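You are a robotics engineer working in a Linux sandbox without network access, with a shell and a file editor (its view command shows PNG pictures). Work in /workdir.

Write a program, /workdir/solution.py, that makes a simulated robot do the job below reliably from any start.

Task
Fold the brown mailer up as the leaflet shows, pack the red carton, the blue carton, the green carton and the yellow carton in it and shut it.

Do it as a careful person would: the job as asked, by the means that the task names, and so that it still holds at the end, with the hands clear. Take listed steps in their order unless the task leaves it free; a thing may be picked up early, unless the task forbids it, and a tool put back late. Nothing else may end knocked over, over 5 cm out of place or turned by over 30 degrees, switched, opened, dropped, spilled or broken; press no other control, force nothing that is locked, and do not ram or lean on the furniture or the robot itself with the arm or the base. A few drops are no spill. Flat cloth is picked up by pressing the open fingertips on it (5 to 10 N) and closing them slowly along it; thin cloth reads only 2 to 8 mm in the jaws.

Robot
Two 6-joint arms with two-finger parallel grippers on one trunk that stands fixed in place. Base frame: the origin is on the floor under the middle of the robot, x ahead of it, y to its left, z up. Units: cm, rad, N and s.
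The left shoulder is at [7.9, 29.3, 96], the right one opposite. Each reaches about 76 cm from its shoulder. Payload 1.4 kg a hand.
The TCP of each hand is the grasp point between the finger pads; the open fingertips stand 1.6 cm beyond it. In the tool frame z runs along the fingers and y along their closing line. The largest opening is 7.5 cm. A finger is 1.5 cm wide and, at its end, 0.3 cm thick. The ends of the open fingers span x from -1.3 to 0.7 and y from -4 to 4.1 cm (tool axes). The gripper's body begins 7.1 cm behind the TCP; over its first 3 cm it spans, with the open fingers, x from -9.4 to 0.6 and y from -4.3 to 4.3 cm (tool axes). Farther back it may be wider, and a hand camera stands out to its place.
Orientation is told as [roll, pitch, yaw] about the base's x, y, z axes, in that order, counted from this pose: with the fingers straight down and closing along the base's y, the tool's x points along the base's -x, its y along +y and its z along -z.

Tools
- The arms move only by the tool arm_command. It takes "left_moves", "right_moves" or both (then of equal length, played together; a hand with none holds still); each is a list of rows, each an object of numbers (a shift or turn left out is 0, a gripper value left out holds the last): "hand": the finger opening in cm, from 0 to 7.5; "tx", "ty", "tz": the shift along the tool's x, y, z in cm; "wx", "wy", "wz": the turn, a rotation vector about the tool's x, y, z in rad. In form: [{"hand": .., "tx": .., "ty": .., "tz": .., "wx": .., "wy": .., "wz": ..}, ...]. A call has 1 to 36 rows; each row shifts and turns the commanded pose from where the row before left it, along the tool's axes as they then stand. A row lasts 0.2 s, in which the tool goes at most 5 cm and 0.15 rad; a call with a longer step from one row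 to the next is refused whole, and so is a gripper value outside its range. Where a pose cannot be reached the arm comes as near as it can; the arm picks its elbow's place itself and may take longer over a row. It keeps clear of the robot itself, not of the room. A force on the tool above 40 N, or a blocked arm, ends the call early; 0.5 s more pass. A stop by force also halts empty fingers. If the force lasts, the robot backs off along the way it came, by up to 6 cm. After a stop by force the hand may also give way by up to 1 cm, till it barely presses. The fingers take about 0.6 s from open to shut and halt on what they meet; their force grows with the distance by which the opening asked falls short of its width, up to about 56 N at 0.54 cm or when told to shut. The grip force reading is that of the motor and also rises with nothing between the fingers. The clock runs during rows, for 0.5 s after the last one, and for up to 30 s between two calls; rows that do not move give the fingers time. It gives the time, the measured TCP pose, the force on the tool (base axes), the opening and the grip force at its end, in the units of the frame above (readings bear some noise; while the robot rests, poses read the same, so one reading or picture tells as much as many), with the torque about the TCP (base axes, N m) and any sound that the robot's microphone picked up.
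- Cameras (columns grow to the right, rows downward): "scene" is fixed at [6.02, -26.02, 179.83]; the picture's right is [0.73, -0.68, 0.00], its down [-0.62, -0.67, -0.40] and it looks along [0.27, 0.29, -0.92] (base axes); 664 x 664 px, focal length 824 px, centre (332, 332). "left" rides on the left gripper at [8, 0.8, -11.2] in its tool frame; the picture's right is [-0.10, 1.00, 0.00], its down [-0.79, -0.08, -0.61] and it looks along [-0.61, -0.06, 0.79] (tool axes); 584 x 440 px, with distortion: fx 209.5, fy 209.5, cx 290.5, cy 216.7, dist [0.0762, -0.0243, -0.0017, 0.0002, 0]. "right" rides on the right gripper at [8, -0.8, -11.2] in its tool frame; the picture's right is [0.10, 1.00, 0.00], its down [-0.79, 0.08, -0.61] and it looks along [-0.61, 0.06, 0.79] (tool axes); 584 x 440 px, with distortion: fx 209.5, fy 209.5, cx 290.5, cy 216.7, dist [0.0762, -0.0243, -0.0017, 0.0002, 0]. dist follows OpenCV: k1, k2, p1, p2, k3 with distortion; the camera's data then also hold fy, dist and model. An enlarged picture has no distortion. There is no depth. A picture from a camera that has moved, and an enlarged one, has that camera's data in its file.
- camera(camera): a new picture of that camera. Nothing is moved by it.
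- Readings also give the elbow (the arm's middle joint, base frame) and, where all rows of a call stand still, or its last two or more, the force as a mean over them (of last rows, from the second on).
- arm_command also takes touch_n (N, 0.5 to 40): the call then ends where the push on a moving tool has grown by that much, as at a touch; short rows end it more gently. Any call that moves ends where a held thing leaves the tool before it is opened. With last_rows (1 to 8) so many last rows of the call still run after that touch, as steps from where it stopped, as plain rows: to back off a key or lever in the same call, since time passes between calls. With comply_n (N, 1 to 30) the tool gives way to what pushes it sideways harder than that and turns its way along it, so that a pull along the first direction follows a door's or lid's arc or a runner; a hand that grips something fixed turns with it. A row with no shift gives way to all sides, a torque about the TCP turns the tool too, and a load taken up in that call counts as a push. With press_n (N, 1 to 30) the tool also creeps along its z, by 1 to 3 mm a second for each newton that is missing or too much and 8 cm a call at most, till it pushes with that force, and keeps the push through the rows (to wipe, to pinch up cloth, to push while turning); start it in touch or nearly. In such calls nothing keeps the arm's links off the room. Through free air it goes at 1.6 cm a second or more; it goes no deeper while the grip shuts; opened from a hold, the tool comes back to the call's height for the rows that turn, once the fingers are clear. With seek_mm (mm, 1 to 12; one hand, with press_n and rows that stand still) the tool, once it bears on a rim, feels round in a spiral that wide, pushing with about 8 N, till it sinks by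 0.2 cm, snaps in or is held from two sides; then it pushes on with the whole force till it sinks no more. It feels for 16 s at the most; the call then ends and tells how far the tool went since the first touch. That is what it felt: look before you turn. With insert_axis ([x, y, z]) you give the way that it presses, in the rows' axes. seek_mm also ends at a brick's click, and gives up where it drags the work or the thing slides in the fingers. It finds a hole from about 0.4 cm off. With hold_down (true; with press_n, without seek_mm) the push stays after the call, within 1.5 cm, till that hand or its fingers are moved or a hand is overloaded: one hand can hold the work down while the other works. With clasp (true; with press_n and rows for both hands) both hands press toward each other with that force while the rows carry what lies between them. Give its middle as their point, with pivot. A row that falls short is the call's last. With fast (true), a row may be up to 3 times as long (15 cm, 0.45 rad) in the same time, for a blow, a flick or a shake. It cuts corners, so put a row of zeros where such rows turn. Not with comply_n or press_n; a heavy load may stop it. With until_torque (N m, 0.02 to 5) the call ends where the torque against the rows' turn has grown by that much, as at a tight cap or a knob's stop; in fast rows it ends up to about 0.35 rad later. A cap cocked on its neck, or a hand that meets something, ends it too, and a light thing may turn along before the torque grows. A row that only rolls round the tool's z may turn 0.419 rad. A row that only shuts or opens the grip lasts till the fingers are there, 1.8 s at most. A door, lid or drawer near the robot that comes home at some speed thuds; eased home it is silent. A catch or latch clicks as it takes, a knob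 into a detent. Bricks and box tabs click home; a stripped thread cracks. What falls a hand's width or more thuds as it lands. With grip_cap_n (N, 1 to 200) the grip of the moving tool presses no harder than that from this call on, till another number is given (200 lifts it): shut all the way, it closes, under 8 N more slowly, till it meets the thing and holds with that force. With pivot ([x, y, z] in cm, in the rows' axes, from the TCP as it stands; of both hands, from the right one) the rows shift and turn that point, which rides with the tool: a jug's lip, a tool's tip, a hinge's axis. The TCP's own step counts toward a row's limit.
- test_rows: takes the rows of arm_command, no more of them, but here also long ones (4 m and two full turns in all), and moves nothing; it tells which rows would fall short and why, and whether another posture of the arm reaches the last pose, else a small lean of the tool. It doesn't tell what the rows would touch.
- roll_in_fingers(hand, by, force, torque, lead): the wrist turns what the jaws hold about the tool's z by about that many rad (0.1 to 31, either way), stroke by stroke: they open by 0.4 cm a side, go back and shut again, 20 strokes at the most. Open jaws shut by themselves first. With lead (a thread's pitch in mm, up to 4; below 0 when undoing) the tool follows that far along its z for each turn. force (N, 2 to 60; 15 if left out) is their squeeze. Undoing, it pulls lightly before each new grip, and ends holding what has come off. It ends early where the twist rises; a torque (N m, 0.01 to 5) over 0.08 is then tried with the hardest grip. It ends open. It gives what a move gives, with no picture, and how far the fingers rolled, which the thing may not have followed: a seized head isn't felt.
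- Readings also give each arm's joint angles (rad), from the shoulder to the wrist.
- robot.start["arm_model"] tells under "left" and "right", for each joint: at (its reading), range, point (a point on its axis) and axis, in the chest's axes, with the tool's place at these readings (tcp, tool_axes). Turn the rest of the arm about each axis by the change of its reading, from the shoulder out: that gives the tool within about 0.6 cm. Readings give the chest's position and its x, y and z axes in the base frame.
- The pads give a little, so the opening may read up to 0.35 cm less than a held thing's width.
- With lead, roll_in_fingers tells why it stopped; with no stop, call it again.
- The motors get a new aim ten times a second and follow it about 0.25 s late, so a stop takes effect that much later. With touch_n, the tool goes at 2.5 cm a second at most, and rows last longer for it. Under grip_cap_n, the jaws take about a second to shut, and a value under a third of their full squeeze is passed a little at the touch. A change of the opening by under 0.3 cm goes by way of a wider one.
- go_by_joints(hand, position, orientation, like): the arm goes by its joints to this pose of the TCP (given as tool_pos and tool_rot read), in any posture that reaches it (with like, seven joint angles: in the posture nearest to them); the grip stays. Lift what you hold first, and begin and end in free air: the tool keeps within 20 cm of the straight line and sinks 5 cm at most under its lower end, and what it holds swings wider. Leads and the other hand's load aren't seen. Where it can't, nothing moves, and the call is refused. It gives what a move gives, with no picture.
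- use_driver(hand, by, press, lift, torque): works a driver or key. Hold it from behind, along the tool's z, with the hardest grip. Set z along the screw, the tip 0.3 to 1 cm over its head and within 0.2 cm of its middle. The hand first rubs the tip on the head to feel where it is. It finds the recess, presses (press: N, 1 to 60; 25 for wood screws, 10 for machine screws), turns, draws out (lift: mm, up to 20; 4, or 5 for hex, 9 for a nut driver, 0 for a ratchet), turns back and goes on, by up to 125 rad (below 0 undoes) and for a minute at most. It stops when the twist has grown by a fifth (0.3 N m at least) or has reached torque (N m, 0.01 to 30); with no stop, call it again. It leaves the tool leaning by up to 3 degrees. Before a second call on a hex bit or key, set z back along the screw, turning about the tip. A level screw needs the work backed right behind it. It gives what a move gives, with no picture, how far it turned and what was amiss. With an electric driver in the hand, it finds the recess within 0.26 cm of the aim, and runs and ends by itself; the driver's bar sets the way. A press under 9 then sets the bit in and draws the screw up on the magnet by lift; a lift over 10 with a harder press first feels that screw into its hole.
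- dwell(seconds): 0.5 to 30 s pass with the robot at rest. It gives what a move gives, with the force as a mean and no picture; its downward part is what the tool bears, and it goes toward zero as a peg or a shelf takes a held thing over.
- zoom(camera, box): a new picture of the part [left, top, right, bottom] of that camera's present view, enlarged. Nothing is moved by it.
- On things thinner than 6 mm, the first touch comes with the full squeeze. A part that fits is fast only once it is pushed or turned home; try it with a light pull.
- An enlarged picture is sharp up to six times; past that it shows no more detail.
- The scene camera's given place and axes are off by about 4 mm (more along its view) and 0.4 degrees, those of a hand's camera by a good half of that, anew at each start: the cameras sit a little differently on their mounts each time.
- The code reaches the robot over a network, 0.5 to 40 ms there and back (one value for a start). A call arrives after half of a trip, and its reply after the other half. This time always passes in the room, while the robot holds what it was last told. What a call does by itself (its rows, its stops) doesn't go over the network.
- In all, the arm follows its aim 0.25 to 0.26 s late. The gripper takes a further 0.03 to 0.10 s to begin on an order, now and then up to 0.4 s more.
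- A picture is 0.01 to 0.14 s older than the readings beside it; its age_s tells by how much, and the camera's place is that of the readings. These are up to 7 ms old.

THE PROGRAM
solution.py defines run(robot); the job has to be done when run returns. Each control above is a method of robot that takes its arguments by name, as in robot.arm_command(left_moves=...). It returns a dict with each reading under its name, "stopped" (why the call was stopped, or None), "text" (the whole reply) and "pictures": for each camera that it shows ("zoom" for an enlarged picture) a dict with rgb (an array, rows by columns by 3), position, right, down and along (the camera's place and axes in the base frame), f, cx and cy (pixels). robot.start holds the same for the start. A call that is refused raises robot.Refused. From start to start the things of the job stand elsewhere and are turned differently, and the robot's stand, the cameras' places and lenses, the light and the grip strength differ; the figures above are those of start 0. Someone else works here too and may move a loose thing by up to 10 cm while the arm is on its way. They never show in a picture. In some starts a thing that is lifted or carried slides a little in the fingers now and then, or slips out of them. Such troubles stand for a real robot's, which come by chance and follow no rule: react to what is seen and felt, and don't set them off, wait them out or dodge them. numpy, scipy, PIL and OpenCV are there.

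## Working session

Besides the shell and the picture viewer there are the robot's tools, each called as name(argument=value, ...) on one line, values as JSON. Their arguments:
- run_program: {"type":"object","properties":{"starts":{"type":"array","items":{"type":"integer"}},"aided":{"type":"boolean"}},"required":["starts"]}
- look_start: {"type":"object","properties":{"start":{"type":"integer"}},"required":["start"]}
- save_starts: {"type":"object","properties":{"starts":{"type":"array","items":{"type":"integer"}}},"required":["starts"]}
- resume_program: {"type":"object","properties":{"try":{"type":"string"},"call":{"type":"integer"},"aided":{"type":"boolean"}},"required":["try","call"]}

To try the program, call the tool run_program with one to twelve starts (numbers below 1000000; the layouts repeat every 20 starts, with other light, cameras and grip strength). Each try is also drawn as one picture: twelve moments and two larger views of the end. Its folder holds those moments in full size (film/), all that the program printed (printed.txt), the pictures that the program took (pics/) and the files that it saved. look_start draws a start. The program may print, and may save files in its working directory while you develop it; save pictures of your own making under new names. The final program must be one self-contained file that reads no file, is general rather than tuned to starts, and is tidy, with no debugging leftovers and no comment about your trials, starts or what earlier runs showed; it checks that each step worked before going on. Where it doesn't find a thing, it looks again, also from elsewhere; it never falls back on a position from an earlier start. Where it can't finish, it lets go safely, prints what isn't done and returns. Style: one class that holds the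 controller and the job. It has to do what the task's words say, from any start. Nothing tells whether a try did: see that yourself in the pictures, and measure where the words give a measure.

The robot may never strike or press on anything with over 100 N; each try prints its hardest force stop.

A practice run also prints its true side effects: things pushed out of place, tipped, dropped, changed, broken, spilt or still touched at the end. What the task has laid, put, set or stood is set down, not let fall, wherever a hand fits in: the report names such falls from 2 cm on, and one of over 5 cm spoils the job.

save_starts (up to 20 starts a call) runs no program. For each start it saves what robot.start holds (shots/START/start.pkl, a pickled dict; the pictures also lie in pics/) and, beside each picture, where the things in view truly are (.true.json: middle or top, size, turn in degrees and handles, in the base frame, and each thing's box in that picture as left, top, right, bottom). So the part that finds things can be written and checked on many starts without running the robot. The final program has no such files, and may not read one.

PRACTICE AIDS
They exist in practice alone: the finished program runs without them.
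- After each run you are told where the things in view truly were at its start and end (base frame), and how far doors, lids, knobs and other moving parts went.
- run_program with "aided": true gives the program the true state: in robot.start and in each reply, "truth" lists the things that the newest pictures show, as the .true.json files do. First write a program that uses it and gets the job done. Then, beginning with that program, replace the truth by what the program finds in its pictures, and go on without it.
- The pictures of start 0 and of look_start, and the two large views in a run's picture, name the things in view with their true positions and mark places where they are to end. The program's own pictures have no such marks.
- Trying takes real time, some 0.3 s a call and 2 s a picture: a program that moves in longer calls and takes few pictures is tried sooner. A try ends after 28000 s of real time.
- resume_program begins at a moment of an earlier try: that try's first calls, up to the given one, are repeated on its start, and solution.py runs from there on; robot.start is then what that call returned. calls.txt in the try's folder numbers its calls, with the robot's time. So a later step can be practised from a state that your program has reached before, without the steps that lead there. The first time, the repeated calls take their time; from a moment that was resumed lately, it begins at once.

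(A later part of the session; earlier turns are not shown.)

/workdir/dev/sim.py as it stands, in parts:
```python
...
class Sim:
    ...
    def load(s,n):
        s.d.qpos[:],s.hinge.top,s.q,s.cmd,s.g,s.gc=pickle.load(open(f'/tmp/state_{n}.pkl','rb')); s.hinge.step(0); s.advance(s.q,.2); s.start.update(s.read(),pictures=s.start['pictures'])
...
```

View /workdir/start0/pics/000_scene.png

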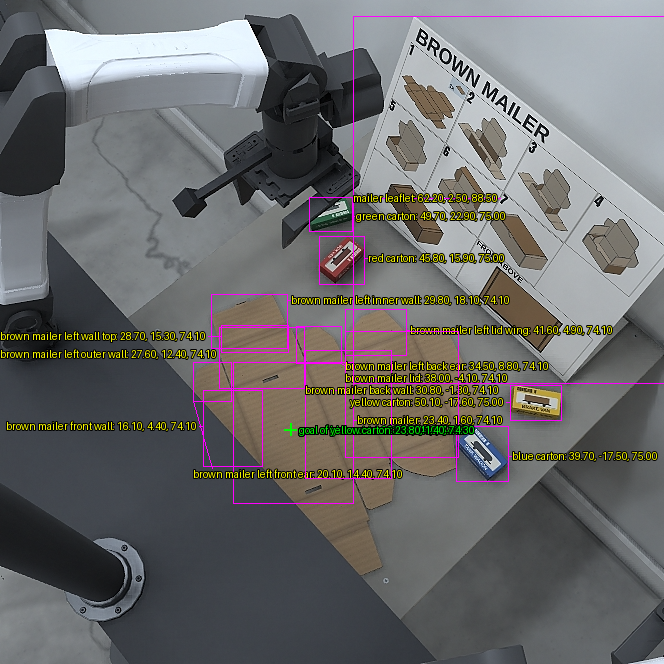

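```bash
cd /workdir/dev; for f in lib0.py kin.py arm0.py exp0.py exp1.py st1.py mk.sh d.sh g.sh l.sh; do echo "#### $f"; cat $f; done; cut -c1-300 cal14.py
```

```text
#### lib0.py
import pickle, time, numpy as np, cv2
from scipy.spatial.transform import Rotation as Rot
R0=np.diag([-1.,1,-1])
def rpy(r): return Rot.from_euler('xyz',r).as_matrix()@R0
def rv(v): return Rot.from_rotvec(v).as_matrix()
def logr(R): return Rot.from_matrix(R).as_rotvec()
class Bot:
    def __init__(s,robot):
        s.r=robot; s.last=robot.start; s.log=open('log.txt','w'); s.rec=[]
        s.cmd={h:s.meas(h) for h in ('left','right')}
    def say(s,*a):
        print(*a,file=s.log,flush=True)
    def meas(s,h): return np.array(s.last[h+'_tool_pos'],float),rpy(s.last[h+'_tool_rot'])
    def rows(s,h,p,R,step=4.,n=None):
        p0,Ra=s.cmd[h]; w=logr(Ra.T@R)
        n=n or int(max(1,np.ceil(np.linalg.norm(p-p0)/step),np.ceil(np.linalg.norm(w)/.14)))
        out=[]
        for k in range(n):
            t=(Ra@rv(w*k/n)).T@(p-p0)/n
            out.append(dict(zip(('tx','ty','tz','wx','wy','wz'),map(float,[*t,*(w/n)]))))
        s.cmd[h]=(np.array(p,float),R)
        return out
    def go(s,h,p,R=None,hand=None,step=4.,**kw):
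        R=s.cmd[h][1] if R is None else R
        rows=s.rows(h,np.array(p,float),R,step)
        if hand is not None: rows[0]['hand']=hand
        for k in range(0,len(rows),36):
            s.last=s.r.arm_command(**{h+'_moves':rows[k:k+36]},**kw)
        s.note(h)
    def note(s,h):
        m=s.meas(h); c=s.cmd[h]; L=s.last
        s.say('t',L['t'],h,'cmd',c[0].round(2),'err',(m[0]-c[0]).round(2),np.degrees(logr(m[1]@c[1].T)).round(1),'F',L[h+'_contact_force'],'w',L[h+'_gripper_width'],L['stopped'],list(L.get('pictures',{})))
    def keep(s,r,tag=''):
        s.rec.append((tag,{k:v for k,v in s.last.items() if k!='pictures'},r)); return r
    def zoom(s,P,rad,tag=''):
        c=s.r.start['pictures']['scene']; d=np.array(P)-c['position']; z=d@c['along']
        x=d@c['right']/z*c['f']+c['cx']; y=d@c['down']/z*c['f']+c['cy']; q=min(331,rad/z*c['f'])
        x=np.clip(x,q,664-q); y=np.clip(y,q,664-q)
        return s.keep(s.r.zoom(camera='scene',box=[int(x-q),int(y-q),int(x+q),int(y+q)]),tag)
    def save(s): pickle.dump(s.rec,open('rec.pkl','wb'))
#### kin.py
class Chain:
    def __init__(s,m,chest=(0,0,96.)):
        k=[0,1,3,4,5,6]
        s.q0=np.array(m['at'])[k]; s.lim=np.array(m['range'])[k]
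        s.pt=np.array(m['point'])[k]+chest; a=np.array(m['axis'])[k]; s.ax=a/np.linalg.norm(a,axis=1)[:,None]
        s.p=np.array(m['tcp'])+chest; s.R=Rot.from_matrix(np.array(m['tool_axes']).T).as_matrix()
    def fk(s,q,full=False):
        R=np.eye(3); t=np.zeros(3); P=[];A=[]; Q=Rot.from_rotvec(s.ax*(q-s.q0)[:,None]).as_matrix()
        for i in range(6):
            P.append(R@s.pt[i]+t); A.append(R@s.ax[i])
            t=t+R@(s.pt[i]-Q[i]@s.pt[i]); R=R@Q[i]
        if full: return R@s.p+t,R@s.R,np.array(P),np.array(A)
        return R@s.p+t,R@s.R
    def ik(s,p,R,q=None):
        q=(s.q0 if q is None else q).copy()
        for _ in range(60):
            a,B,P,A=s.fk(q,True); e=np.r_[p-a,20*logr(R@B.T)]
            if np.abs(e).max()<1e-3: break
            J=np.r_[np.cross(A,a-P).T,20*A.T]; d=np.linalg.solve(J.T@J+.1*np.eye(6),J.T@e)
            q+=d*min(1,.4/np.abs(d).max())
        return q,(np.minimum(q-s.lim[:,0],s.lim[:,1]-q).min() if np.abs(e).max()<.01 else -9)
#### arm0.py
def grav(p,R,P,A):
    ms=[(1,1.47,(P[1]+P[2])/2),(2,.98,(P[2]+P[3])/2),(3,.47,P[4]),(4,.4,P[5]),(5,.7,p+R@[-4.4,0,-9])]
    return np.array([sum(m*.0981*((c-P[j])[0]*A[j][1]-(c-P[j])[1]*A[j][0]) for k,m,c in ms if k>=j) for j in range(6)])
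C0=np.array([35,0,74.])
def truepose(ch,x,q):
    dq=x[:6]+x[12:18]*grav(*ch.fk(q,True)); p,R=ch.fk(q+np.radians(dq)); Rb=rv(np.radians(x[21:24]))
    return Rb@(p-C0)+C0+x[18:21],Rb@R
def readpose(ch,x,p,R,q):
    Rb=rv(np.radians(x[21:24])); q,_=ch.ik(Rb.T@(p-C0-x[18:21])+C0,Rb.T@R,q)
    q=q-np.radians(x[:6]+x[12:18]*grav(*ch.fk(q-np.radians(x[:6]),True)))
    return *ch.fk(q),q,(np.minimum(q-ch.lim[:,0],ch.lim[:,1]-q).min() if _>-9 else -9)
#### exp0.py
np.set_printoptions(suppress=True,linewidth=200,precision=2)
L_,R_='left','right'
def ori(yaw,lu=0,lv=0):
    "yaw deg; fingers point toward +u by lu deg, toward +v by lv deg"
    return rv(np.radians([lv,-lu,0]))@rv([0,0,np.radians(yaw)])@R0
SH={'front wall':'F','back wall':'B','lid':'Lid','tuck flap':'T'}
for s_ in ('left','right'):
    for a_,b_ in (('front ear','fe'),('back ear','be'),('outer wall','o'),('wall top','t'),('inner wall','i'),('lid wing','w')): SH[s_+' '+a_]=s_[0].upper()+b_
class X(Bot):
    def __init__(s,robot):
        super().__init__(robot); s.ch={h:Chain(AM[h]) for h in (L_,R_)}; s.x={h:np.array(CAL[h]) for h in CAL}
        s.c=np.array([33.47,.27,74.]); s.B=rv([0,0,np.radians(7.05)]); s.q={h:s.qr(h) for h in s.ch}; s.aim={h:s.tip(h) for h in s.ch}
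    def qr(s,h): return s.ch[h].ik(*s.meas(h),np.array(s.last[h+'_joint angles'])[[0,1,3,4,5,6]])[0]
    def tip(s,h):
        p,R=truepose(s.ch[h],s.x[h],s.qr(h)); return s.B.T@(p+R[:,2]*1.6-s.c),s.B.T@R
    def path(s,h,way,step):
        out=[]; p0,Ra=s.aim[h]
        for w in way:
            p=np.array(w[0],float); R=w[1] if len(w)>1 and w[1] is not None else Ra; g=w[2] if len(w)>2 else None; r=logr(R@Ra.T)
            n=int(max(1,np.ceil(np.linalg.norm(p-p0)/step),np.ceil(np.linalg.norm(r)/min(.12,step*.12))))
            for k in range(1,n+1): out.append((p0+(p-p0)*k/n,rv(r*k/n)@Ra,g))
            p0,Ra=p,R
        s.aim[h]=(p0,Ra); rows=[]
        for p,R,g in out:
            R=s.B@R; a,A,s.q[h],mg=readpose(s.ch[h],s.x[h],s.B@p+s.c-R[:,2]*1.6,R,s.q[h])
            if mg<.02: s.say('LIMIT',h,p,s.q[h])
            rr=s.rows(h,a,A,4.9)
            if g is not None: rr[0]['hand']=float(g)
            rows+=rr
        return rows
    def mv(s,h,*way,step=3.,tag='',**kw):
        rows=s.path(h,way,step)
        for k in range(0,len(rows),36): s.last=s.r.arm_command(**{h+'_moves':rows[k:k+36]},**kw)
        s.rep(h,tag)
        if s.last['stopped'] or 'out of reach' in s.last['text']:
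            for k in (L_,R_):
                if k==h or s.last['stopped']: s.cmd[k]=s.meas(k); s.aim[k]=s.tip(k); s.q[k]=s.qr(k)
    def rep(s,h,tag=''):
        L=s.last; s.say(tag,L['t'],h[0],'aim',s.aim[h][0],'at',s.tip(h)[0],'F',(s.B.T@L[h+'_contact_force']).round(1),'w',L[h+'_gripper_width'],L['stopped'] or '',[l for l in L['text'].split('\n') if 'sound' in l or 'short' in l or 'hear' in l] or '',s.tr(L))
    def tr(s,L):
        o=''
        for t in L.get('truth',[]):
            if t['name']=='brown mailer': o+='box%s %d/%d'%((s.B.T@(t['centre']-s.c)).round(1),t['yaw']+83,t['tilt'])
            if 'now' in t and abs(t['now'])>.4: o+=' %s=%d'%(SH[t['name'][13:]],t['now'])
        return o
    def shot(s,p=(3,0,3),rad=22): s.say('   pic',s.tr(s.zoom(s.B@p+s.c,rad)))
    def hcam(s,h): s.say('   pic',s.tr(s.keep(s.r.camera(camera=h),h)))
def arc(h0,out,r,a):
    a=np.radians(a); return np.array(h0,float)+r*np.cos(a)*np.array(out)+[0,0,r*np.sin(a)]
#### exp1.py
KPJ=np.array([250,380,250,12,10,10.])
class Y(X):
    "waypoints (p,R,grip,force)"
    def __init__(s,robot):
        super().__init__(robot); s.F={h:np.zeros(3) for h in s.ch}
    def path(s,h,way,step):
        out=[]; p0,Ra=s.aim[h]; F0=s.F[h]
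        for w in way:
            w=list(w)+[None]*4
            p=p0 if w[0] is None else np.array(w[0],float); R=Ra if w[1] is None else w[1]; g=w[2]; F=F0 if w[3] is None else np.array(w[3],float)*np.ones(3); r=logr(R@Ra.T)
            n=int(max(1,np.ceil(np.linalg.norm(p-p0)/step),np.ceil(np.linalg.norm(r)/min(.12,step*.12)),np.ceil(np.linalg.norm(F-F0)/4)))
            for k in range(1,n+1): out.append((p0+(p-p0)*k/n,rv(r*k/n)@Ra,g,F0+(F-F0)*k/n))
            p0,Ra,F0=p,R,F
        s.aim[h]=(p0,Ra); s.F[h]=F0; rows=[]
        for p,R,g,F in out:
            R=s.B@R; a,A,s.q[h],mg=readpose(s.ch[h],s.x[h],s.B@p+s.c-R[:,2]*1.6,R,s.q[h])
            if mg<.02: s.say('LIMIT',h,p,s.q[h])
            _,_,P,Ax=s.ch[h].fk(s.q[h],True); a,A=s.ch[h].fk(s.q[h]+np.cross(Ax,a+A[:,2]*1.6-P)@(s.B@F)/100/KPJ)
            rr=s.rows(h,a,A,4.9)
            if g is not None: rr[0]['hand']=float(g)
            rows+=rr
        return rows
    def mv(s,h,*way,step=3.,tag=None,still=0,**kw):
        rows=s.path(h,way,step)+[dict(tx=0.)]*still
        for k in range(0,len(rows),36): s.last=s.r.arm_command(**{h+'_moves':rows[k:k+36]},**kw)
        if tag is not None or s.last['stopped'] or 'HIT' in s.last['text'] or 'out of reach' in s.last['text']: s.rep(h,tag)
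        if s.last['stopped'] or 'out of reach' in s.last['text']:
            for k in (L_,R_):
                if k==h or s.last['stopped']: s.cmd[k]=s.meas(k); s.aim[k]=s.tip(k); s.q[k]=s.qr(k); s.F[k]=np.zeros(3)
    def both(s,W,step=3.,tag=None,still=0):
        rows={h:s.path(h,W[h],step) for h in W}; n=max(map(len,rows.values()))+still
        for k in range(0,n,36): s.last=s.r.arm_command(**{h+'_moves':(rows[h]+[dict(tx=0.)]*n)[:n][k:k+36] for h in W})
        if tag is not None or s.last['stopped'] or 'HIT' in s.last['text'] or 'out of reach' in s.last['text']: s.rep(list(W)[0],tag)
    def resync(s):
        for h in (L_,R_):
            p,R=s.meas(h); s.last=s.r.go_by_joints(hand=h,position=[float(x) for x in p+[0,0,.3]],orientation=s.last[h+'_tool_rot']); s.cmd[h]=(p+[0,0,.3],R); s.aim[h]=s.tip(h)
    def ang(s,n):
        for t in s.last.get('truth',[]):
            if 'now' in t and SH[t['name'][13:]]==n: return round(float(t['now']),1)
    def force(s,h): return (s.B.T@s.last[h+'_contact_force']).round(1)
    def setframe(s,c,yaw):
        c=np.r_[c[:2],74.]; B=rv([0,0,np.radians(yaw)])
        for h in s.ch: s.aim[h]=(B.T@(s.B@s.aim[h][0]+s.c-c),B.T@s.B@s.aim[h][1]); s.F[h]=B.T@s.B@s.F[h]
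        s.c,s.B=c,B
    def track(s):
        for t in s.last.get('truth',[]):
            if t['name']=='brown mailer': s.setframe(t['centre'],t['yaw']+90)
    def tr(s,L):
        o=''
        for t in L.get('truth',[]):
            if t['name']=='brown mailer': o+='box%s %d/%d'%(np.round(t['centre'],1)-[0,0,74],t['yaw']+90,t['tilt'])
            if 'now' in t and abs(t['now'])>1.5: o+=' %s=%d'%(SH[t['name'][13:]],t['now'])
        return o
def about(H,w,p,R):
    Q=rv(np.radians(w)); return (Q@(np.array(p)-H)+H,Q@R)
def pad(p,O,g,s=1):
    "tip pose that puts the pad of finger s at p"
    return (np.array(p,float)-s*O[:,1]*g/2,O,g)
#### st1.py
def other(h): return R_ if h==L_ else L_
def sg(h): return 1 if h==L_ else -1
def Fo(F): return (None,None,None,F)
def hold(b,h,p,O,F=22):
    p=np.array([*p,.3]); b.mv(h,(p+[0,0,9]-6*O[:,2],O,0),(p+[0,0,1.7],)); b.mv(h,(p,),Fo([0,0,-F]),step=.5,tag='hold')
def away(b,h):
    p,O=b.aim[h]; b.mv(h,(p+[0,0,1],None,None,0),(p+[0,0,8]-5*O[:,2],),([-5,32*sg(h),18],ori(0)))
def pry(b,h,u,v0,L,pre,top=50):
    o=other(h); s=sg(h); O=ori(0,0,0); P=lambda r,a,z=0:arc([u,s*(v0+.25),z],[0,s,0],r,a)
    b.mv(h,(P(L+.7,0,6),O,0),(P(L+.7,0,1),))
    b.mv(h,(P(L+.45,0),),Fo([0,0,-4.5]),step=.4)
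    b.both({h:[(P(L,0),None,None,[0,-min(pre,8.5)*s,-4.5])],o:[Fo([0,pre*.35*s,-24])]},step=.4,still=2,tag='edge')
    b.mv(h,(P(L,7),None,None,[0,-pre*s,0]),*[(P(L,a),) for a in np.linspace(15,top,5)],step=.35,tag='arc')
    b.both({h:[(P(L+1,0)+[0,0,3.7],None,None,0)],o:[Fo([0,0,-20])]},step=1,tag='release')
def raise_wall(b,h,e,goal=None):
    o=other(h); s=sg(h); n=h[0].upper()+('be' if e>0 else 'fe')
    hold(b,o,(3.8*e,-5*s),ori(0,0,8*s))
    b.mv(h,([7*e,18*s,15],ori(0),0))
    for k in range(4):
        b.track(); pry(b,h,7.3*e,8.5,4.72,10 if (b.ang(n) or 0)<4 else 4)
        if b.ang(n) is None or b.ang(n)>14: break
    else: return
    b.track(); psi=15 if e>0 else -8; O=rv([0,np.radians(psi),0])@ori(0,0,-30*s); u=7 if e>0 else -8; G=arc([u,8.5*s,.15],[0,s,0],1.5,60)
    b.mv(h,pad([u,14.5*s,4],ori(0,0,-30*s),4,s),pad([u,13.4*s,.8],ori(0,0,-30*s),4,s))
    b.mv(h,pad([u,12*s,.8],ori(0,0,-30*s),4,s),pad(G,O,4,s),step=.8,tag='scoop')
    b.mv(h,*[pad(G,O,g,s) for g in (3,2,1,0)],still=3,tag='pinch')
    away(b,o); H=[5.15*e,0,.15]; top=-65 if e>0 else 50
    b.mv(h,*[about(H,[0,a,0],G,O) for a in np.linspace(0,top,7)],step=.6,tag='tilt')
    b.mv(h,*[about(H,[0,a,0],G,O) for a in np.linspace(top,top*.43,4)],step=.6,tag='rest')
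    if goal: b.track(); a=b.aim[h]; b.setframe(*goal); b.mv(h,a,step=.7,tag='drag')
    p,O=b.aim[h]; b.mv(h,(p,O,5),still=2); b.mv(h,(p-5*O[:,2],),step=1,tag='out'); away(b,h)
def stage1(b):
    raise_wall(b,L_,1,([37,0],0)); b.shot(); b.track()
    raise_wall(b,L_,-1); b.shot()
#### mk.sh
cat dev/lib0.py dev/kin.py dev/arm0.py dev/cal14.py dev/exp0.py dev/exp1.py dev/st?.py - > solution.py
#### d.sh
# d.sh N : build stage N and dry-run it from state N-1
export OMP_NUM_THREADS=1
sh dev/mk.sh <<F
def run(robot):
    b=Y(robot); b.resync(); b.track(); stage$1(b)
F
python3 dev/dry.py ${2:-40} $(($1-1)) $1 | sed 's/aim \[[^]]*\]//; s/w -0.[0-9]* //; s/  */ /g' | cut -c1-190
#### g.sh
cat $(ls -d runs/* | tail -1)/log.txt | sed 's/aim \[[^]]*\]//; s/w 0.0[0-9]* //; s/  */ /g'
#### l.sh
d=$(ls -d runs/* | tail -1); cat $d/log.txt; python3 dev/mont.py dev/m.png ${1:-3} ${2:-500} $(ls $d/pics/*.png | grep -v /000_)
AM= {'left': {'at': [-0.63303, 0.42743, 0.0, 1.41721, 1.2891, 1.57848, -0.62169], 'range': [[-2.58309, 3.01942], [-1.53589, 2.05949], [0.0, 0.0], [0.03491, 3.05433], [-1.53589, 1.53589], [0.03491, 3.10669], [-2.05949, 2.05949]], 'point': [[6.0, 30.0, -4.09], [7.61, 31.18, 0.0], [7.61, 31.18, 0.0], [
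# [0.085 0.07  0.049 0.055 0.049 0.092]
# [0.09  0.077 0.047 0.055 0.045 0.071]
CAL= {'left': [-0.086, 0.201, 1.096, -0.527, 0.523, -2.629, 0.247, -0.142, -0.201, 0.086, 0.132, 0.057, 0.0, 0.019, -0.102, 0.508, 0.41, 0.0, 0.254, -0.112, 0.218, 0.409, -0.759, -0.071], 'right': [0.544, -0.608, 0.136, -0.954, 1.773, 2.511, -0.212, -0.116, 0.225, 0.039, 0.187, 0.062, 0.0, 0.048, 0.
```

```bash
cd /workdir/dev; for f in model.py sim.py hinge.py dry.py plan.py vis0.py mont.py; do echo "#### $f"; cat $f; done
```

```text
#### model.py
"""My own MuJoCo stand-in of the cell, built from measurements."""
import numpy as np, mujoco, pickle, cv2
from scipy.spatial.transform import Rotation as Rot
exec(open('/workdir/dev/lib0.py').read()); exec(open('/workdir/dev/kin.py').read())
f=lambda v:' '.join('%.6f'%x for x in np.ravel(v)); m_=lambda v:f(np.array(v)/100)
quat=lambda R:f(np.roll(Rot.from_matrix(R).as_quat(),1))
def slab(z,x0,t,tb=None,i=0): return [(.6,i,z),(.6,t,z),(x0,i,z),(x0,tb or t,z)]
FING=[slab(0,-.55,.2)+slab(-1.3,-1.8,.47)+slab(-2.7,-3.15,.75),slab(-2.7,-3.15,.75)+slab(-4.8,-5.3,1.5),slab(-4.8,-5.3,1.5)+slab(-6.6,-9.4,2.2)+slab(-7.8,-9.4,2.4)]
def arm_xml(h,ch):
    P,A=ch.pt,ch.ax; R=ch.R; tip=ch.p+R[:,2]*1.6; T=lambda v:tip+R@v; n=h[0]
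    up=np.cross(P[3]-P[2],A[2]); up/=np.linalg.norm(up); up*=np.sign(up[2]); out=P[4]-T([-4.4,0,-17.9]); out=A[4]*np.sign(out@A[4])
    cap=lambda nm,a,b,r,t='capsule':f'<geom name="{n}_{nm}" class="{n}" type="{t}" fromto="{m_(a)} {m_(b)}" size="{r/100}"/>'
    box=lambda nm,c,s:f'<geom name="{n}_{nm}" class="{n}" type="box" pos="{m_(T(c))}" quat="{quat(R)}" size="{m_(s)}"/>'
    G=['',cap('upper',P[1],P[2],3.5),cap('fore',P[2]+up*5.8,P[3],3.5),cap('l4',P[3],P[4]+out*2.5,2.8)+cap('m5',P[4],P[4]+out*5.7,3.,'cylinder'),
       cap('m6',T([-4.4,0,-14.8]),T([-4.4,0,-20.5]),2.9,'cylinder'),
       cap('mg',T([-4.4,0,-9]),T([-4.4,0,-14.8]),2.9,'cylinder')+box('rail',[-4.4,0,-8.6],[5,4.3,.8])+box('plug',[-8.4,0,-10.5],[1,1.5,1.5])+box('cam',[8.7,.8 if n=='l' else -.8,-13.8],[1.3,1.1,1.3])+box('stalk',[3,0,-13.8],[5,.5,.5])]
    G[5]+=f'<site name="{n}_tip" pos="{m_(tip)}" quat="{quat(R)}"/>'
    for s in (1,-1):
        G[5]+=f'<body name="{n}_f{s}" pos="{m_(tip)}" quat="{quat(R)}" gravcomp="1"><joint name="{n}_g{s}" type="slide" axis="0 {s} 0" range="0 .0375" armature="1" damping="150"/><inertial pos="-.02 0 -.05" mass=".07" diaginertia="5e-5 5e-5 5e-5"/>'+''.join(f'<geom name="{n}_f{s}_{k}" class="{n}" type="mesh" mesh="f{s}_{k}"/>' for k in range(3))+'</body>'
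    com=[P[0],(P[1]+P[2])/2,(P[2]+P[3])/2,P[4],P[5],T([-4.4,0,-11])]; mass=[.2,1.47,.98,.47,.4,.55]; x=''
    for i in range(6):
        x+=f'<body name="{n}{i}" gravcomp="1"><inertial pos="{m_(com[i])}" mass="{mass[i]}" diaginertia="{f([mass[i]*.002]*3)}"/><joint name="{n}{i}" pos="{m_(P[i])}" axis="{f(A[i])}" ref="{ch.q0[i]}" range="{f(ch.lim[i])}" armature="{.032 if i<3 else .002}" damping="{KD[i]}" frictionloss="{FR[i]}" solimpfriction=".999 .9999 .001"/>{G[i]}'
    return x+'</body>'*6
KP=[250,380,250,12,10,10]; KD=[14,20,14,1.5,1.5,1.5]; FR=[.4,1.,.8,.09,.08,.08]
# panels: name, parent, pivot(u,v), axis, convex pieces
def panels():
    rect=lambda a,b,c,d:[(a,c),(b,c),(b,d),(a,d)]
    ear=np.array([(10.43,8.5),(10.27,10.75),(8.83,13.22),(5.8,13.22),(5.42,12.85),(5.42,8.5)])
    tk=[(20.55,7.25),(23.15,7.25),(24.0,7.08),(24.72,6.6),(25.2,5.88),(25.37,5.03)]
    out=[('base',None,None,None,[rect(-5.15,5.15,-8.83,8.83)]),('F','base',(-5.15,0),(0,1,0),[rect(-10.62,-5.15,1.08,8.5),rect(-10.62,-5.15,-8.5,-1.08),rect(-9.6,-5.15,-1.08,1.08)]),('B','base',(5.15,0),(0,-1,0),[rect(5.15,10.65,-8.5,8.5)]),
         ('Lid','B',(10.65,0),(0,-1,0),[rect(10.65,20.55,-7.72,7.72)]),('T','Lid',(20.55,0),(0,-1,0),[tk+[(u,-v) for u,v in tk[::-1]]])]
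    for S,s in (('L',1),('R',-1)):
        for nm,par,v,poly in (('fe','F',8.5,ear*[-1,1]),('be','B',8.5,ear),('o','base',8.83,[(-5.15,8.83),(5.15,8.83),(5.28,9.4),(5.28,14.33),(-5.28,14.33),(-5.28,9.4)]),('t',S+'o',14.33,rect(-4.87,4.87,14.33,15.)),
              ('i',S+'t',15.,[(-4.85,15),(4.85,15),(4.56,20.3),(-4.56,20.3)]),('w','Lid',7.72,[(10.87,7.72),(11.0,8.4),(11.35,9.2),(11.85,9.9),(12.8,10.8),(13.85,11.55),(15.0,12.3),(18.25,12.3),(19.85,7.72)])):
            out.append((S+nm,par,(0,s*v),(s,0,0),[np.array(poly)*[1,s]]))
    return out
PAN=panels()
def build(AM,c=(33.47,.27),yaw=.123,extra='',mu=1.,mut=.38,muc=.42):
    ch={h:Chain(AM[h]) for h in AM}; assets=''
    for s in (1,-1):
        for k in range(3): assets+=f'<mesh name="f{s}_{k}" vertex="{m_(np.array(FING[k])*[1,s,1])}"/>'
    def body(nm):
        nonlocal assets
        _,par,piv,ax,polys=[p for p in PAN if p[0]==nm][0]
        x=f'<body name="base" pos="{m_([*c,74.15])}" euler="0 0 {yaw}"><freejoint name="base"/>' if par is None else f'<body name="{nm}"><joint name="{nm}" pos="{m_([*piv,0])}" axis="{f(ax)}" range="-1 3.1" armature="2e-6"/>'
        for k,p in enumerate(polys):
            assets+=f'<mesh name="p{nm}{k}" vertex="{m_([(u,v,z) for u,v in p for z in (-.15,.15)])}"/>'
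            x+=f'<geom name="p_{nm}_{k}" type="mesh" mesh="p{nm}{k}" density="170" contype="4" conaffinity="15" priority="3" friction="{muc}" rgba=".75 .6 .4 1"/>'
        return x+''.join(body(p[0]) for p in PAN if p[1]==nm)+'</body>'
    B=body('base')
    xml=f'''<mujoco><compiler angle="radian"/><option timestep=".001" integrator="implicitfast" cone="elliptic" impratio="10"/>
<default><geom solref=".004 1" solimp=".95 .99 .001"/><default class="l"><geom contype="1" conaffinity="14" priority="2" friction="{mu}" rgba=".3 .35 .5 1"/></default><default class="r"><geom contype="2" conaffinity="13" priority="2" friction="{mu}" rgba=".3 .45 .35 1"/></default></default>
<asset>{assets}</asset><worldbody><geom name="table" type="box" pos=".45 0 .72" size=".35 .5 .02" contype="8" conaffinity="7" priority="1" friction="{mut}" rgba=".6 .6 .6 1"/>
<geom name="beam" type="box" pos=".05 0 .828" size=".118 .44 .03" contype="8" conaffinity="7" group="2"/>{arm_xml('left',ch['left'])}{arm_xml('right',ch['right'])}{B}{extra}</worldbody>
<equality><joint joint1="l_g1" joint2="l_g-1" solref=".003 1"/><joint joint1="r_g1" joint2="r_g-1" solref=".003 1"/></equality>
<actuator>{''.join(''.join(f'<position joint="{n}{i}" kp="{KP[i]}"/>' for i in range(6))+f'<position joint="{n}_g1" kp="40000" forcerange="-112 112"/>' for n in 'lr')}</actuator></mujoco>'''
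    m=mujoco.MjModel.from_xml_string(xml); return m,mujoco.MjData(m),ch
def render(m,d,eye,at,n=300,fov=.35):
    eye=np.array(eye)/100; a=np.array(at)/100-eye; a/=np.linalg.norm(a); r=np.cross(a,[0,0,1.]); r/=np.linalg.norm(r); dn=np.cross(a,r)
    g=np.linspace(-fov,fov,n); V=(a+g[None,:,None]*r+g[:,None,None]*dn).reshape(-1,3); V/=np.linalg.norm(V,axis=1)[:,None]
    gid=np.zeros(n*n,np.int32); dist=np.zeros(n*n); N=np.zeros(n*n*3)
    mujoco.mj_multiRay(m,d,eye,V.ravel(),np.array([1,1,0,0,0,0],np.uint8),1,-1,gid,dist,N,n*n,3.)
    sh=.7+.3*(N.reshape(-1,3)@[-.45,.35,.8]); im=(m.geom_rgba[gid,:3]*sh[:,None]*255).reshape(n,n,3); b=m.geom_bodyid[gid].reshape(n,n)
    im[:-1,:-1][(b[1:,:-1]!=b[:-1,:-1])|(b[:-1,1:]!=b[:-1,:-1])]*=.4
    return im.astype('u1')[...,::-1].copy()
#### sim.py
from model import *
exec(open('/workdir/dev/exp0.py').read().split('class X')[0]); LONG={v:k for k,v in SH.items()}
HL=dict(F=17,B=17,Lid=15.4,T=14.5,**{s+k:v for s in 'LR' for k,v in dict(fe=5,be=5,o=10.3,t=9.7,i=9.7,w=9).items()})
exec(open('/workdir/dev/hinge.py').read())
class Sim:
    class Refused(Exception): pass
    def __init__(s,start=14,c=(33.47,.27),yaw=.123,**kw):
        S=pickle.load(open(f'/workdir/shots/{start}/start.pkl','rb')); s.m,s.d,s.ch=build(S['arm_model'],c,yaw,**kw); m,d=s.m,s.d
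        s.q={h:s.ch[h].q0.copy() for h in s.ch}; s.cmd={h:s.ch[h].fk(s.q[h]) for h in s.ch}; s.g={h:7.5 for h in s.ch}; s.gc=dict(s.g); d.qpos[[6,7,14,15]]=.0375
        s.hn=list(HL); s.hq=[m.joint(n).qposadr[0] for n in s.hn]; s.hv=[m.joint(n).dofadr[0] for n in s.hn]; s.hinge=Hinge(s); s.frames=[]; s.bad={}; s.names=[m.geom(i).name for i in range(m.ngeom)]
        s.advance(s.q,.2); s.start=dict(S,**s.read()); s.start['pictures']=S['pictures']
    def advance(s,q,T):
        n=max(1,int(round(T/.01))); d=s.d
        for k in range(1,n+1):
            for h,o in (('left',0),('right',7)):
                d.ctrl[o:o+6]=s.q[h]+(q[h]-s.q[h])*k/n; s.gc[h]+=np.clip(s.g[h]-s.gc[h],-.125,.125); d.ctrl[o+6]=(s.gc[h]-(.25 if s.gc[h]==0 else 0))/200
            mujoco.mj_step(s.m,d,10); s.hinge.step(.01)
            if k%10==0:
                for a,b in d.contact.geom:
                    a,b=sorted((s.names[a],s.names[b]))
                    if (a[:2]=='l_' and b[:2]=='r_') or a=='beam' or any(x[:2] in('l_','r_') and x[2:4] not in('f1','f-') for x in (a,b)): s.bad[(a,b)]=1
        s.q=dict(q)
    def read(s):
        d=s.d; r=dict(t=round(d.time,1),stopped=None,text='',pictures={})
        for h,o in (('left',0),('right',8)):
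            q=d.qpos[o:o+6].copy(); p,R,P,A=s.ch[h].fk(q,True); J=np.r_[np.cross(A,p-P).T/100,A.T]; W=np.linalg.solve(J.T,(q-s.q[h])*KP)
            r.update({h+'_tool_pos':p.round(2).tolist(),h+'_tool_rot':Rot.from_matrix(R@R0).as_euler('xyz').round(3).tolist(),h+'_joint angles':np.insert(q,2,0).tolist(),h+'_gripper_width':round((d.qpos[o+6]+d.qpos[o+7])*100,2),h+'_contact_force':W[:3].round(1).tolist(),h+'_ft_torque':W[3:].tolist()})
        b=d.body('base'); M=b.xmat.reshape(3,3)
        r['truth']=[dict(name='brown mailer',centre=b.xpos*100,yaw=np.degrees(np.arctan2(M[1,0],M[0,0]))-90,tilt=np.degrees(np.arccos(min(1,M[2,2]))))]+[dict(name='brown mailer '+LONG[n],now=np.degrees(d.qpos[i])) for n,i in zip(s.hn,s.hq)]
        if s.bad: r['text']='sound HIT '+str(list(s.bad)); s.bad={}
        return r
    def arm_command(s,left_moves=(),right_moves=(),**kw):
        M=dict(left=left_moves,right=right_moves)
        for k in range(max(map(len,M.values()))):
            q=dict(s.q)
            for h in M:
                if not M[h]: continue
                r=M[h][k]; p,R=s.cmd[h]; s.cmd[h]=(p+R@[r.get(a,0) for a in('tx','ty','tz')],R@rv([r.get(a,0) for a in('wx','wy','wz')])); q[h],mg=s.ch[h].ik(*s.cmd[h],s.q[h]); s.g[h]=r.get('hand',s.g[h])
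            s.advance(q,.2)
        s.advance(s.q,.5); return s.read()
    def go_by_joints(s,hand,position,orientation):
        s.cmd[hand]=(np.array(position),rpy(orientation)); q=dict(s.q); q[hand]=s.ch[hand].ik(*s.cmd[hand],s.q[hand])[0]; s.advance(q,1); return s.read()
    def dump(s,n): pickle.dump((s.d.qpos.copy(),s.hinge.top,s.q,s.cmd,s.g,s.gc),open(f'/tmp/state_{n}.pkl','wb'))
    def load(s,n):
        s.d.qpos[:],s.hinge.top,s.q,s.cmd,s.g,s.gc=pickle.load(open(f'/tmp/state_{n}.pkl','rb')); s.hinge.step(0); s.advance(s.q,.2); s.start.update(s.read(),pictures=s.start['pictures'])
    def dwell(s,seconds): s.advance(s.q,seconds); return s.read()
    def snap(s,tag=''):
        c=s.d.body('base').xpos*100+[0,0,4]; im=np.vstack([render(s.m,s.d,c+e,c,260,.33) for e in ([-50,8,38],[-25,55,30])]); cv2.putText(im,'%.0f %s'%(s.d.time,tag),(3,12),0,.45,(0,255,255)); s.frames.append(im)
    def zoom(s,**k): s.snap(); return s.read()
    camera=zoom
    def film(s,out='/workdir/dev/s.png',cols=6):
        F=s.frames+[s.frames[0]*0]*(-len(s.frames)%min(cols,len(s.frames))); cv2.imwrite(out,np.vstack([np.hstack(F[i:i+cols]) for i in range(0,len(F),cols)]))
#### hinge.py
class Hinge:
    def __init__(h,s):
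        h.s=s; h.M=np.array([HL[n] for n in s.hn])*.01; h.j=[s.m.joint(n).id for n in s.hn]; h.top=np.full(len(h.j),.26); s.m.dof_damping[s.hv]=.02*h.M; h.step(0)
    def step(h,dt):
        s=h.s; h.top=np.maximum(h.top,s.d.qpos[s.hq]); rest=.59*(h.top-.26); s.m.qpos_spring[s.hq]=rest; s.m.jnt_stiffness[h.j]=h.M*(.8+.45*np.exp(-(h.top-.26)/.6))/(h.top-rest)
#### dry.py
import runpy,os,sys
from sim import *
r=Sim(); os.chdir('/tmp'); G=runpy.run_path('/workdir/solution.py')
for v in G['CAL'].values(): v[:]=[0]*24
if len(sys.argv)>2 and sys.argv[2]!='0': r.load(sys.argv[2])
G['run'](r)
if len(sys.argv)>3: r.dump(sys.argv[3])
if r.frames: r.film()
L=open('log.txt').read().split('\n'); bad=[l for l in L if 'HIT' in l or 'LIMIT' in l]
if len(sys.argv)>1: print('\n'.join([l for l in L if l not in bad][:int(sys.argv[1])]))
print(len(bad),'bad'); print('\n'.join(l[:200] for l in bad[::max(1,len(bad)//5)]))
#### plan.py
from sim import *
import itertools
class Plan:
    def __init__(s,c=(37,0),yaw=0):
        S=pickle.load(open('/workdir/shots/14/start.pkl','rb')); s.m,s.d,s.ch=build(S['arm_model'],c,np.radians(yaw)); m=s.m
        s.N=[m.geom(i).name for i in range(m.ngeom)]; s.place(c,yaw)
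        for h in s.ch: s.park(h)
    def place(s,c,yaw):
        s.c=np.r_[c,74.]; s.B=rv([0,0,np.radians(yaw)]); a=s.m.joint('base').qposadr[0]; s.d.qpos[a:a+7]=np.r_[c[0]/100,c[1]/100,.7415,np.cos(np.radians(yaw/2)),0,0,np.sin(np.radians(yaw/2))]
    def park(s,h): s.set(h,s.B.T@([25,48*(1 if h=='left' else -1),98]-s.c),R0)
    def set(s,h,p,R,g=0):
        R=s.B@R; ch=s.ch[h]; p=s.B@p+s.c-R[:,2]*1.6; w=p+R@[-4.4,0,-16.3]-ch.pt[0]; q=np.array([np.arctan2(w[1],w[0])*ch.ax[0][2],.9,1.3,.9,1.57,0])
        a,A=ch.fk(q); q[5]=logr(R@A.T)@ch.fk(q,True)[3][5]; q,mg=ch.ik(p,R,q); o=0 if h=='left' else 8
        s.d.qpos[o:o+6]=q; s.d.qpos[o+6:o+8]=g/200; return mg
    def fold(s,**k):
        for n in HL: s.d.qpos[s.m.joint(n).qposadr[0]]=np.radians(k.get(n,k.get(n[1:],0) if n[0] in 'LR' and n!='Lid' else 0))
    def G(s,f): return [i for i,n in enumerate(s.N) if f(n)]
    def dist(s,A,B,mx=6):
        mujoco.mj_kinematics(s.m,s.d); best=(mx,'',''); X=s.d.geom_xpos; r=s.m.geom_rbound
        for a in A:
            for b in B:
                if (np.linalg.norm(X[a]-X[b])-r[a]-r[b])*100<best[0]:
                    v=mujoco.mj_geomDistance(s.m,s.d,a,b,mx/100,None)*100
                    if v<best[0]-1e-6: best=(round(v,2),s.N[a],s.N[b])
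        return best
    def arms(s): return s.dist(s.G(lambda n:n[:2]=='l_'),s.G(lambda n:n[:2]=='r_'))
    def room(s,h): return min(s.dist(s.G(lambda n:n[:2]==h[0]+'_'),s.G(lambda n:n=='beam')),s.dist(s.G(lambda n:n[:2]==h[0]+'_' and not n.endswith(('_0','_1'))),s.G(lambda n:n=='table')))
    def box(s,h,skip=(),mx=3): return s.dist(s.G(lambda n:n[:2]==h[0]+'_'),s.G(lambda n:n[:2]=='p_' and n.split('_')[1] not in skip),mx)
    def body(s,h): return s.dist(s.G(lambda n:n[:2]==h[0]+'_' and n[2:4] not in('f1','f-')),s.G(lambda n:n[:2]=='p_'))
    def pic(s,eye=(-45,18,35),n=300,fov=.4):
        mujoco.mj_forward(s.m,s.d); c=s.c+[0,0,6]; return render(s.m,s.d,c+eye,c,n,fov)
def arc(h0,out,r,a):
    a=np.radians(a); return np.array(h0,float)+r*np.cos(a)*np.array(out)+[0,0,r*np.sin(a)]
#### vis0.py
from scipy.optimize import least_squares
from scipy.ndimage import map_coordinates
TABLE=74.; CARD=.27
HALF=[(-9.55,0),(-9.68,.53),(-10.08,.93),(-10.62,1.08),(-10.62,8.53),(-10.43,8.53),(-10.27,10.75),(-8.83,13.22),(-5.8,13.22),(-5.42,12.85),(-5.42,8.53),(-5.15,8.53),(-5.15,8.83),(-5.28,9.4),
 (-5.28,14.38),(-4.87,14.38),(-4.56,20.31),(-1,20.31),(-.8,20.6),(.8,20.6),(1,20.31),(4.56,20.31),(4.87,14.38),(5.28,14.38),(5.28,9.4),(5.15,8.83),(5.15,8.53),(5.42,8.53),(5.42,12.85),(5.8,13.22),(8.83,13.22),(10.27,10.75),(10.43,8.53),(10.62,8.53),
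 (10.62,7.75),(10.87,7.75),(11.0,8.4),(11.35,9.2),(11.85,9.9),(12.8,10.8),(13.85,11.55),(15.0,12.3),(18.25,12.3),(19.85,7.75),(20.55,7.75),(20.55,7.25),(23.15,7.25),(24.0,7.08),(24.72,6.6),(25.2,5.88),(25.37,5.03),(25.37,0)]
HALF=np.array(HALF); OUT=np.r_[HALF,(HALF*[1,-1])[-2:0:-1]]
SLOT=np.array([(-1.08,7.94),(1.08,7.94),(1.08,8.41),(-1.08,8.41)])
def samples(step=.4):
    P=[];N=[];I=[]
    for k,poly in enumerate((OUT,SLOT,(SLOT*[1,-1])[::-1])):
        for i,(a,b) in enumerate(zip(poly,np.roll(poly,-1,0))):
            L=np.linalg.norm(b-a)
            if L<.45: continue
            n=max(1,int((L-.3)/step)); d=(b-a)/L
            for t in (np.arange(n)+.5)/n:
                p=a+d*(.15+t*(L-.3)); nn=np.array([-d[1],d[0]])
                if k==0 and cv2.pointPolygonTest(OUT.astype('f4'),tuple(p+nn*.7),False)>0: continue
                P.append(p);N.append(nn);I.append(i+1000*k)
    return np.c_[P,np.zeros(len(P))],np.c_[N,np.zeros(len(P))],np.array(I)
SP,SN,SI=samples()
def campose(pic): return np.array(pic['position'],float),Rot.from_matrix(np.array([pic['right'],pic['down'],pic['along']]).T).as_matrix()
def proj(pic,pose,P):
    X=(P-pose[0])@pose[1]; z=np.maximum(X[...,2],.5); x=X[...,0]/z; y=X[...,1]/z
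    if pic.get('dist') is not None:
        k1,k2,p1,p2,k3=pic['dist']; r=np.minimum(x*x+y*y,3.3); g=1+k1*r+k2*r*r+k3*r**3
        x,y=x*g+2*p1*x*y+p2*(r+2*x*x),y*g+p1*(r+2*y*y)+2*p2*x*y
    return np.stack([x*pic['f']+pic['cx']-.5,y*pic.get('fy',pic['f'])+pic['cy']-.5],-1)
def brown(pic):
    a=pic['rgb'].astype('f4'); return (a[...,0]-a[...,2])
def measure(pic,B,pose,P,N,rad):
    u=proj(pic,pose,P); T=np.cross([0,0,1],N); t=proj(pic,pose,P+.05*T)-u; n=np.c_[t[:,1],-t[:,0]]; n/=np.linalg.norm(n,axis=1)[:,None]+1e-9
    n*=np.sign(((proj(pic,pose,P+.05*N)-u)*n).sum(1))[:,None]
    s=np.arange(-rad-4,rad+4.01,.5); X=u[:,None]+n[:,None]*s[None,:,None]
    v=map_coordinates(B,[X[...,1],X[...,0]],order=1,cval=np.nan)
    k=np.array([1,1,1,1,1,.5,0,-.5,-1,-1,-1,-1,-1])/5.5*np.exp(-.5*(np.arange(-6,7)/4)**2)
    g=np.nan_to_num(np.lib.stride_tricks.sliding_window_view(v,13,1)@k); ss=s[6:-6]
    j=np.clip((g*np.exp(-.5*(ss/rad)**2)).argmax(1),1,len(ss)-2); i=np.arange(len(P))
    for _ in range(3): j=np.clip(j+(g[i,j+1]>g[i,j]).astype(int)-(g[i,j-1]>g[i,j]),1,len(ss)-2)
    a,b,c=g[i,j-1],g[i,j],g[i,j+1]; off=ss[j]+.5*np.clip(.5*(a-c)/(a-2*b+c-1e-9),-1,1)
    ok=(b>12)&(np.abs(off)<rad)
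    return u+n*off[:,None],n,ok
def fitcam(pic,pose,P,N,rads=(30,20,12,8,5,3,3)):
    B=brown(pic)
    for rad in rads:
        m,n,ok=measure(pic,B,pose,P,N,rad)
        f=lambda x:(pose[0]+x[:3],rv(x[3:])@pose[1])
        res=lambda x:np.r_[((proj(pic,f(x),P[ok])-m[ok])*n[ok]).sum(1)]
        x=np.zeros(6)
        for it in range(4):
            r=res(x); J=np.array([(res(x+e*1e-4)-r)/1e-4 for e in np.eye(6)]).T; w=1/(1+(r/(rad/6))**2)
            H=J.T@(J*w[:,None]); D=np.diag([1,1,1,1,1,1])*rad**2*.1
            x-=np.linalg.solve(H+D,J.T@(w*r)+D@x)
        pose=f(x)
    return pose,r,H,m[ok]
#### mont.py
import sys
from PIL import Image, ImageDraw
def mont(files,out,cols=3,w=None):
    ims=[Image.open(f).convert('RGB') for f in files]
    w=w or max(i.width for i in ims)
    ims=[i.resize((w,int(i.height*w/i.width)),Image.LANCZOS) for i in ims]
    h=max(i.height for i in ims); rows=(len(ims)+cols-1)//cols
    W=Image.new('RGB',(cols*w,rows*h))
    for k,i in enumerate(ims):
        ImageDraw.Draw(i).text((3,3),'/'.join(files[k].split('/')[-3:]).replace('pics/',''),fill=(255,255,0))
        W.paste(i,((k%cols)*w,(k//cols)*h))
    W.save(out)
if __name__=='__main__':
    mont(sys.argv[4:],sys.argv[1],int(sys.argv[2]),int(sys.argv[3]))
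```

```bash
cd /workdir; ls runs/002_start19/pics runs/003_start10/pics | head -60; python3 - <<'E'
import json
t=json.load(open('shots/14/pics/'+[f for f in __import__('os').listdir('shots/14/pics') if 'scene' in f and 'true' in f][0]))
for x in (t if isinstance(t,list) else t.get('things',t)): print(str(x)[:330])
E
```

```text
runs/002_start19/pics:
000_left.json
000_left.png
000_right.json
000_right.png
000_scene.json
000_scene.png
001_zoom.json
001_zoom.png
002_zoom.json
002_zoom.png
003_zoom.json
003_zoom.png
004_zoom.json
004_zoom.png
005_zoom.json
005_zoom.png
006_zoom.json
006_zoom.png
007_zoom.json
007_zoom.png
008_zoom.json
008_zoom.png
009_zoom.json
009_zoom.png
010_zoom.json
010_zoom.png

runs/003_start10/pics:
000_left.json
000_left.png
000_right.json
000_right.png
000_scene.json
000_scene.png
007_zoom.json
007_zoom.png
009_zoom.json
009_zoom.png
011_zoom.json
011_zoom.png
014_zoom.json
014_zoom.png
016_zoom.json
016_zoom.png
018_zoom.json
018_zoom.png
021_zoom.json
021_zoom.png
022_left.json
022_left.png
024_zoom.json
024_zoom.png
026_zoom.json
026_zoom.png
028_zoom.json
028_zoom.png
030_zoom.json
030_zoom.png
032_zoom.json
{'name': 'brown mailer', 'centre': [33.5, 0.3, 74.1], 'size': [17.6, 10.3, 0.3], 'yaw': -83.0, 'tilt': 0, 'foot_top_z': [74.0, 74.3], 'box': [288, 340, 407, 473]}
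{'name': 'red carton', 'centre': [50.5, 20.3, 75.0], 'size': [6.2, 3.2, 2.0], 'yaw': -134.0, 'tilt': 0, 'foot_top_z': [74.0, 76.0], 'box': [146, 429, 194, 462]}
{'name': 'brown mailer inside', 'top': [33.9, 0.3, 74.3], 'size': [13.2, 7.6], 'yaw': -83.0}
{'name': 'blue carton', 'centre': [49.8, -21.6, 75.0], 'size': [6.2, 3.2, 2.0], 'yaw': 89.0, 'tilt': 0, 'foot_top_z': [74.0, 76.0], 'box': [324, 220, 362, 263]}
{'name': 'green carton', 'centre': [58.0, 20.4, 75.0], 'size': [6.2, 3.2, 2.0], 'yaw': 83.0, 'tilt': 0, 'foot_top_z': [74.0, 76.0], 'box': [105, 393, 155, 441]}
{'name': 'yellow carton', 'centre': [55.6, -16.1, 75.0], 'size': [6.2, 3.2, 2.0], 'yaw': -110.0, 'tilt': 0, 'foot_top_z': [74.0, 76.0], 'box': [271, 228, 315, 267]}
{'name': 'brown mailer right inner wall', 'centre': [35.6, -17.3, 74.1], 'handles': [[35.9, -19.2, 74.1]], 'moves': 'turns', 'axis': [-0.99, -0.12, 0.0], 'pivot': [35.3, -14.6, 74.1], 'now': -0.0, 'shut_open': [90.0, 0.0], 'box': [366, 283, 435, 337]}
{'name': 'brown mailer left inner wall', 'centre': [31.3, 17.8, 74.1], 'handles': [[31.1, 19.7, 74.1]], 'moves': 'turns', 'axis': [0.99, 0.12, 0.0], 'pivot': [31.6, 15.2, 74.1], 'now': -0.0, 'shut_open': [90.0, 0.0], 'box': [251, 478, 328, 544]}
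{'name': 'brown mailer right wall top', 'centre': [35.3, -14.3, 74.1], 'moves': 'turns', 'axis': [-0.99, -0.12, 0.0], 'pivot': [35.2, -14.0, 74.1], 'now': -0.0, 'shut_open': [90.0, 0.0], 'box': [364, 309, 422, 340]}
{'name': 'brown mailer right front ear', 'centre': [27.1, -11.3, 74.1], 'handles': [[27.7, -13.0, 74.1]], 'moves': 'turns', 'axis': [-0.99, -0.12, 0.0], 'pivot': [26.6, -9.1, 74.1], 'now': -0.0, 'shut_open': [90.0, 0.0], 'box': [408, 349, 443, 388]}
{'name': 'brown mailer left wall top', 'centre': [31.7, 14.8, 74.1], 'moves': 'turns', 'axis': [0.99, 0.12, 0.0], 'pivot': [31.7, 14.5, 74.1], 'now': -0.0, 'shut_open': [90.0, 0.0], 'box': [268, 474, 331, 512]}
{'name': 'brown mailer right outer wall', 'centre': [34.9, -11.3, 74.1], 'moves': 'turns', 'axis': [-0.99, -0.12, 0.0], 'pivot': [34.6, -8.5, 74.1], 'now': -0.0, 'shut_open': [90.0, 0.0], 'box': [346, 311, 423, 370]}
```

```bash
cd /workdir; python3 dev/mont.py dev/m.png 3 420 runs/002_start19/pics/00[1-6]_zoom.png
```

```text
(no output)
```

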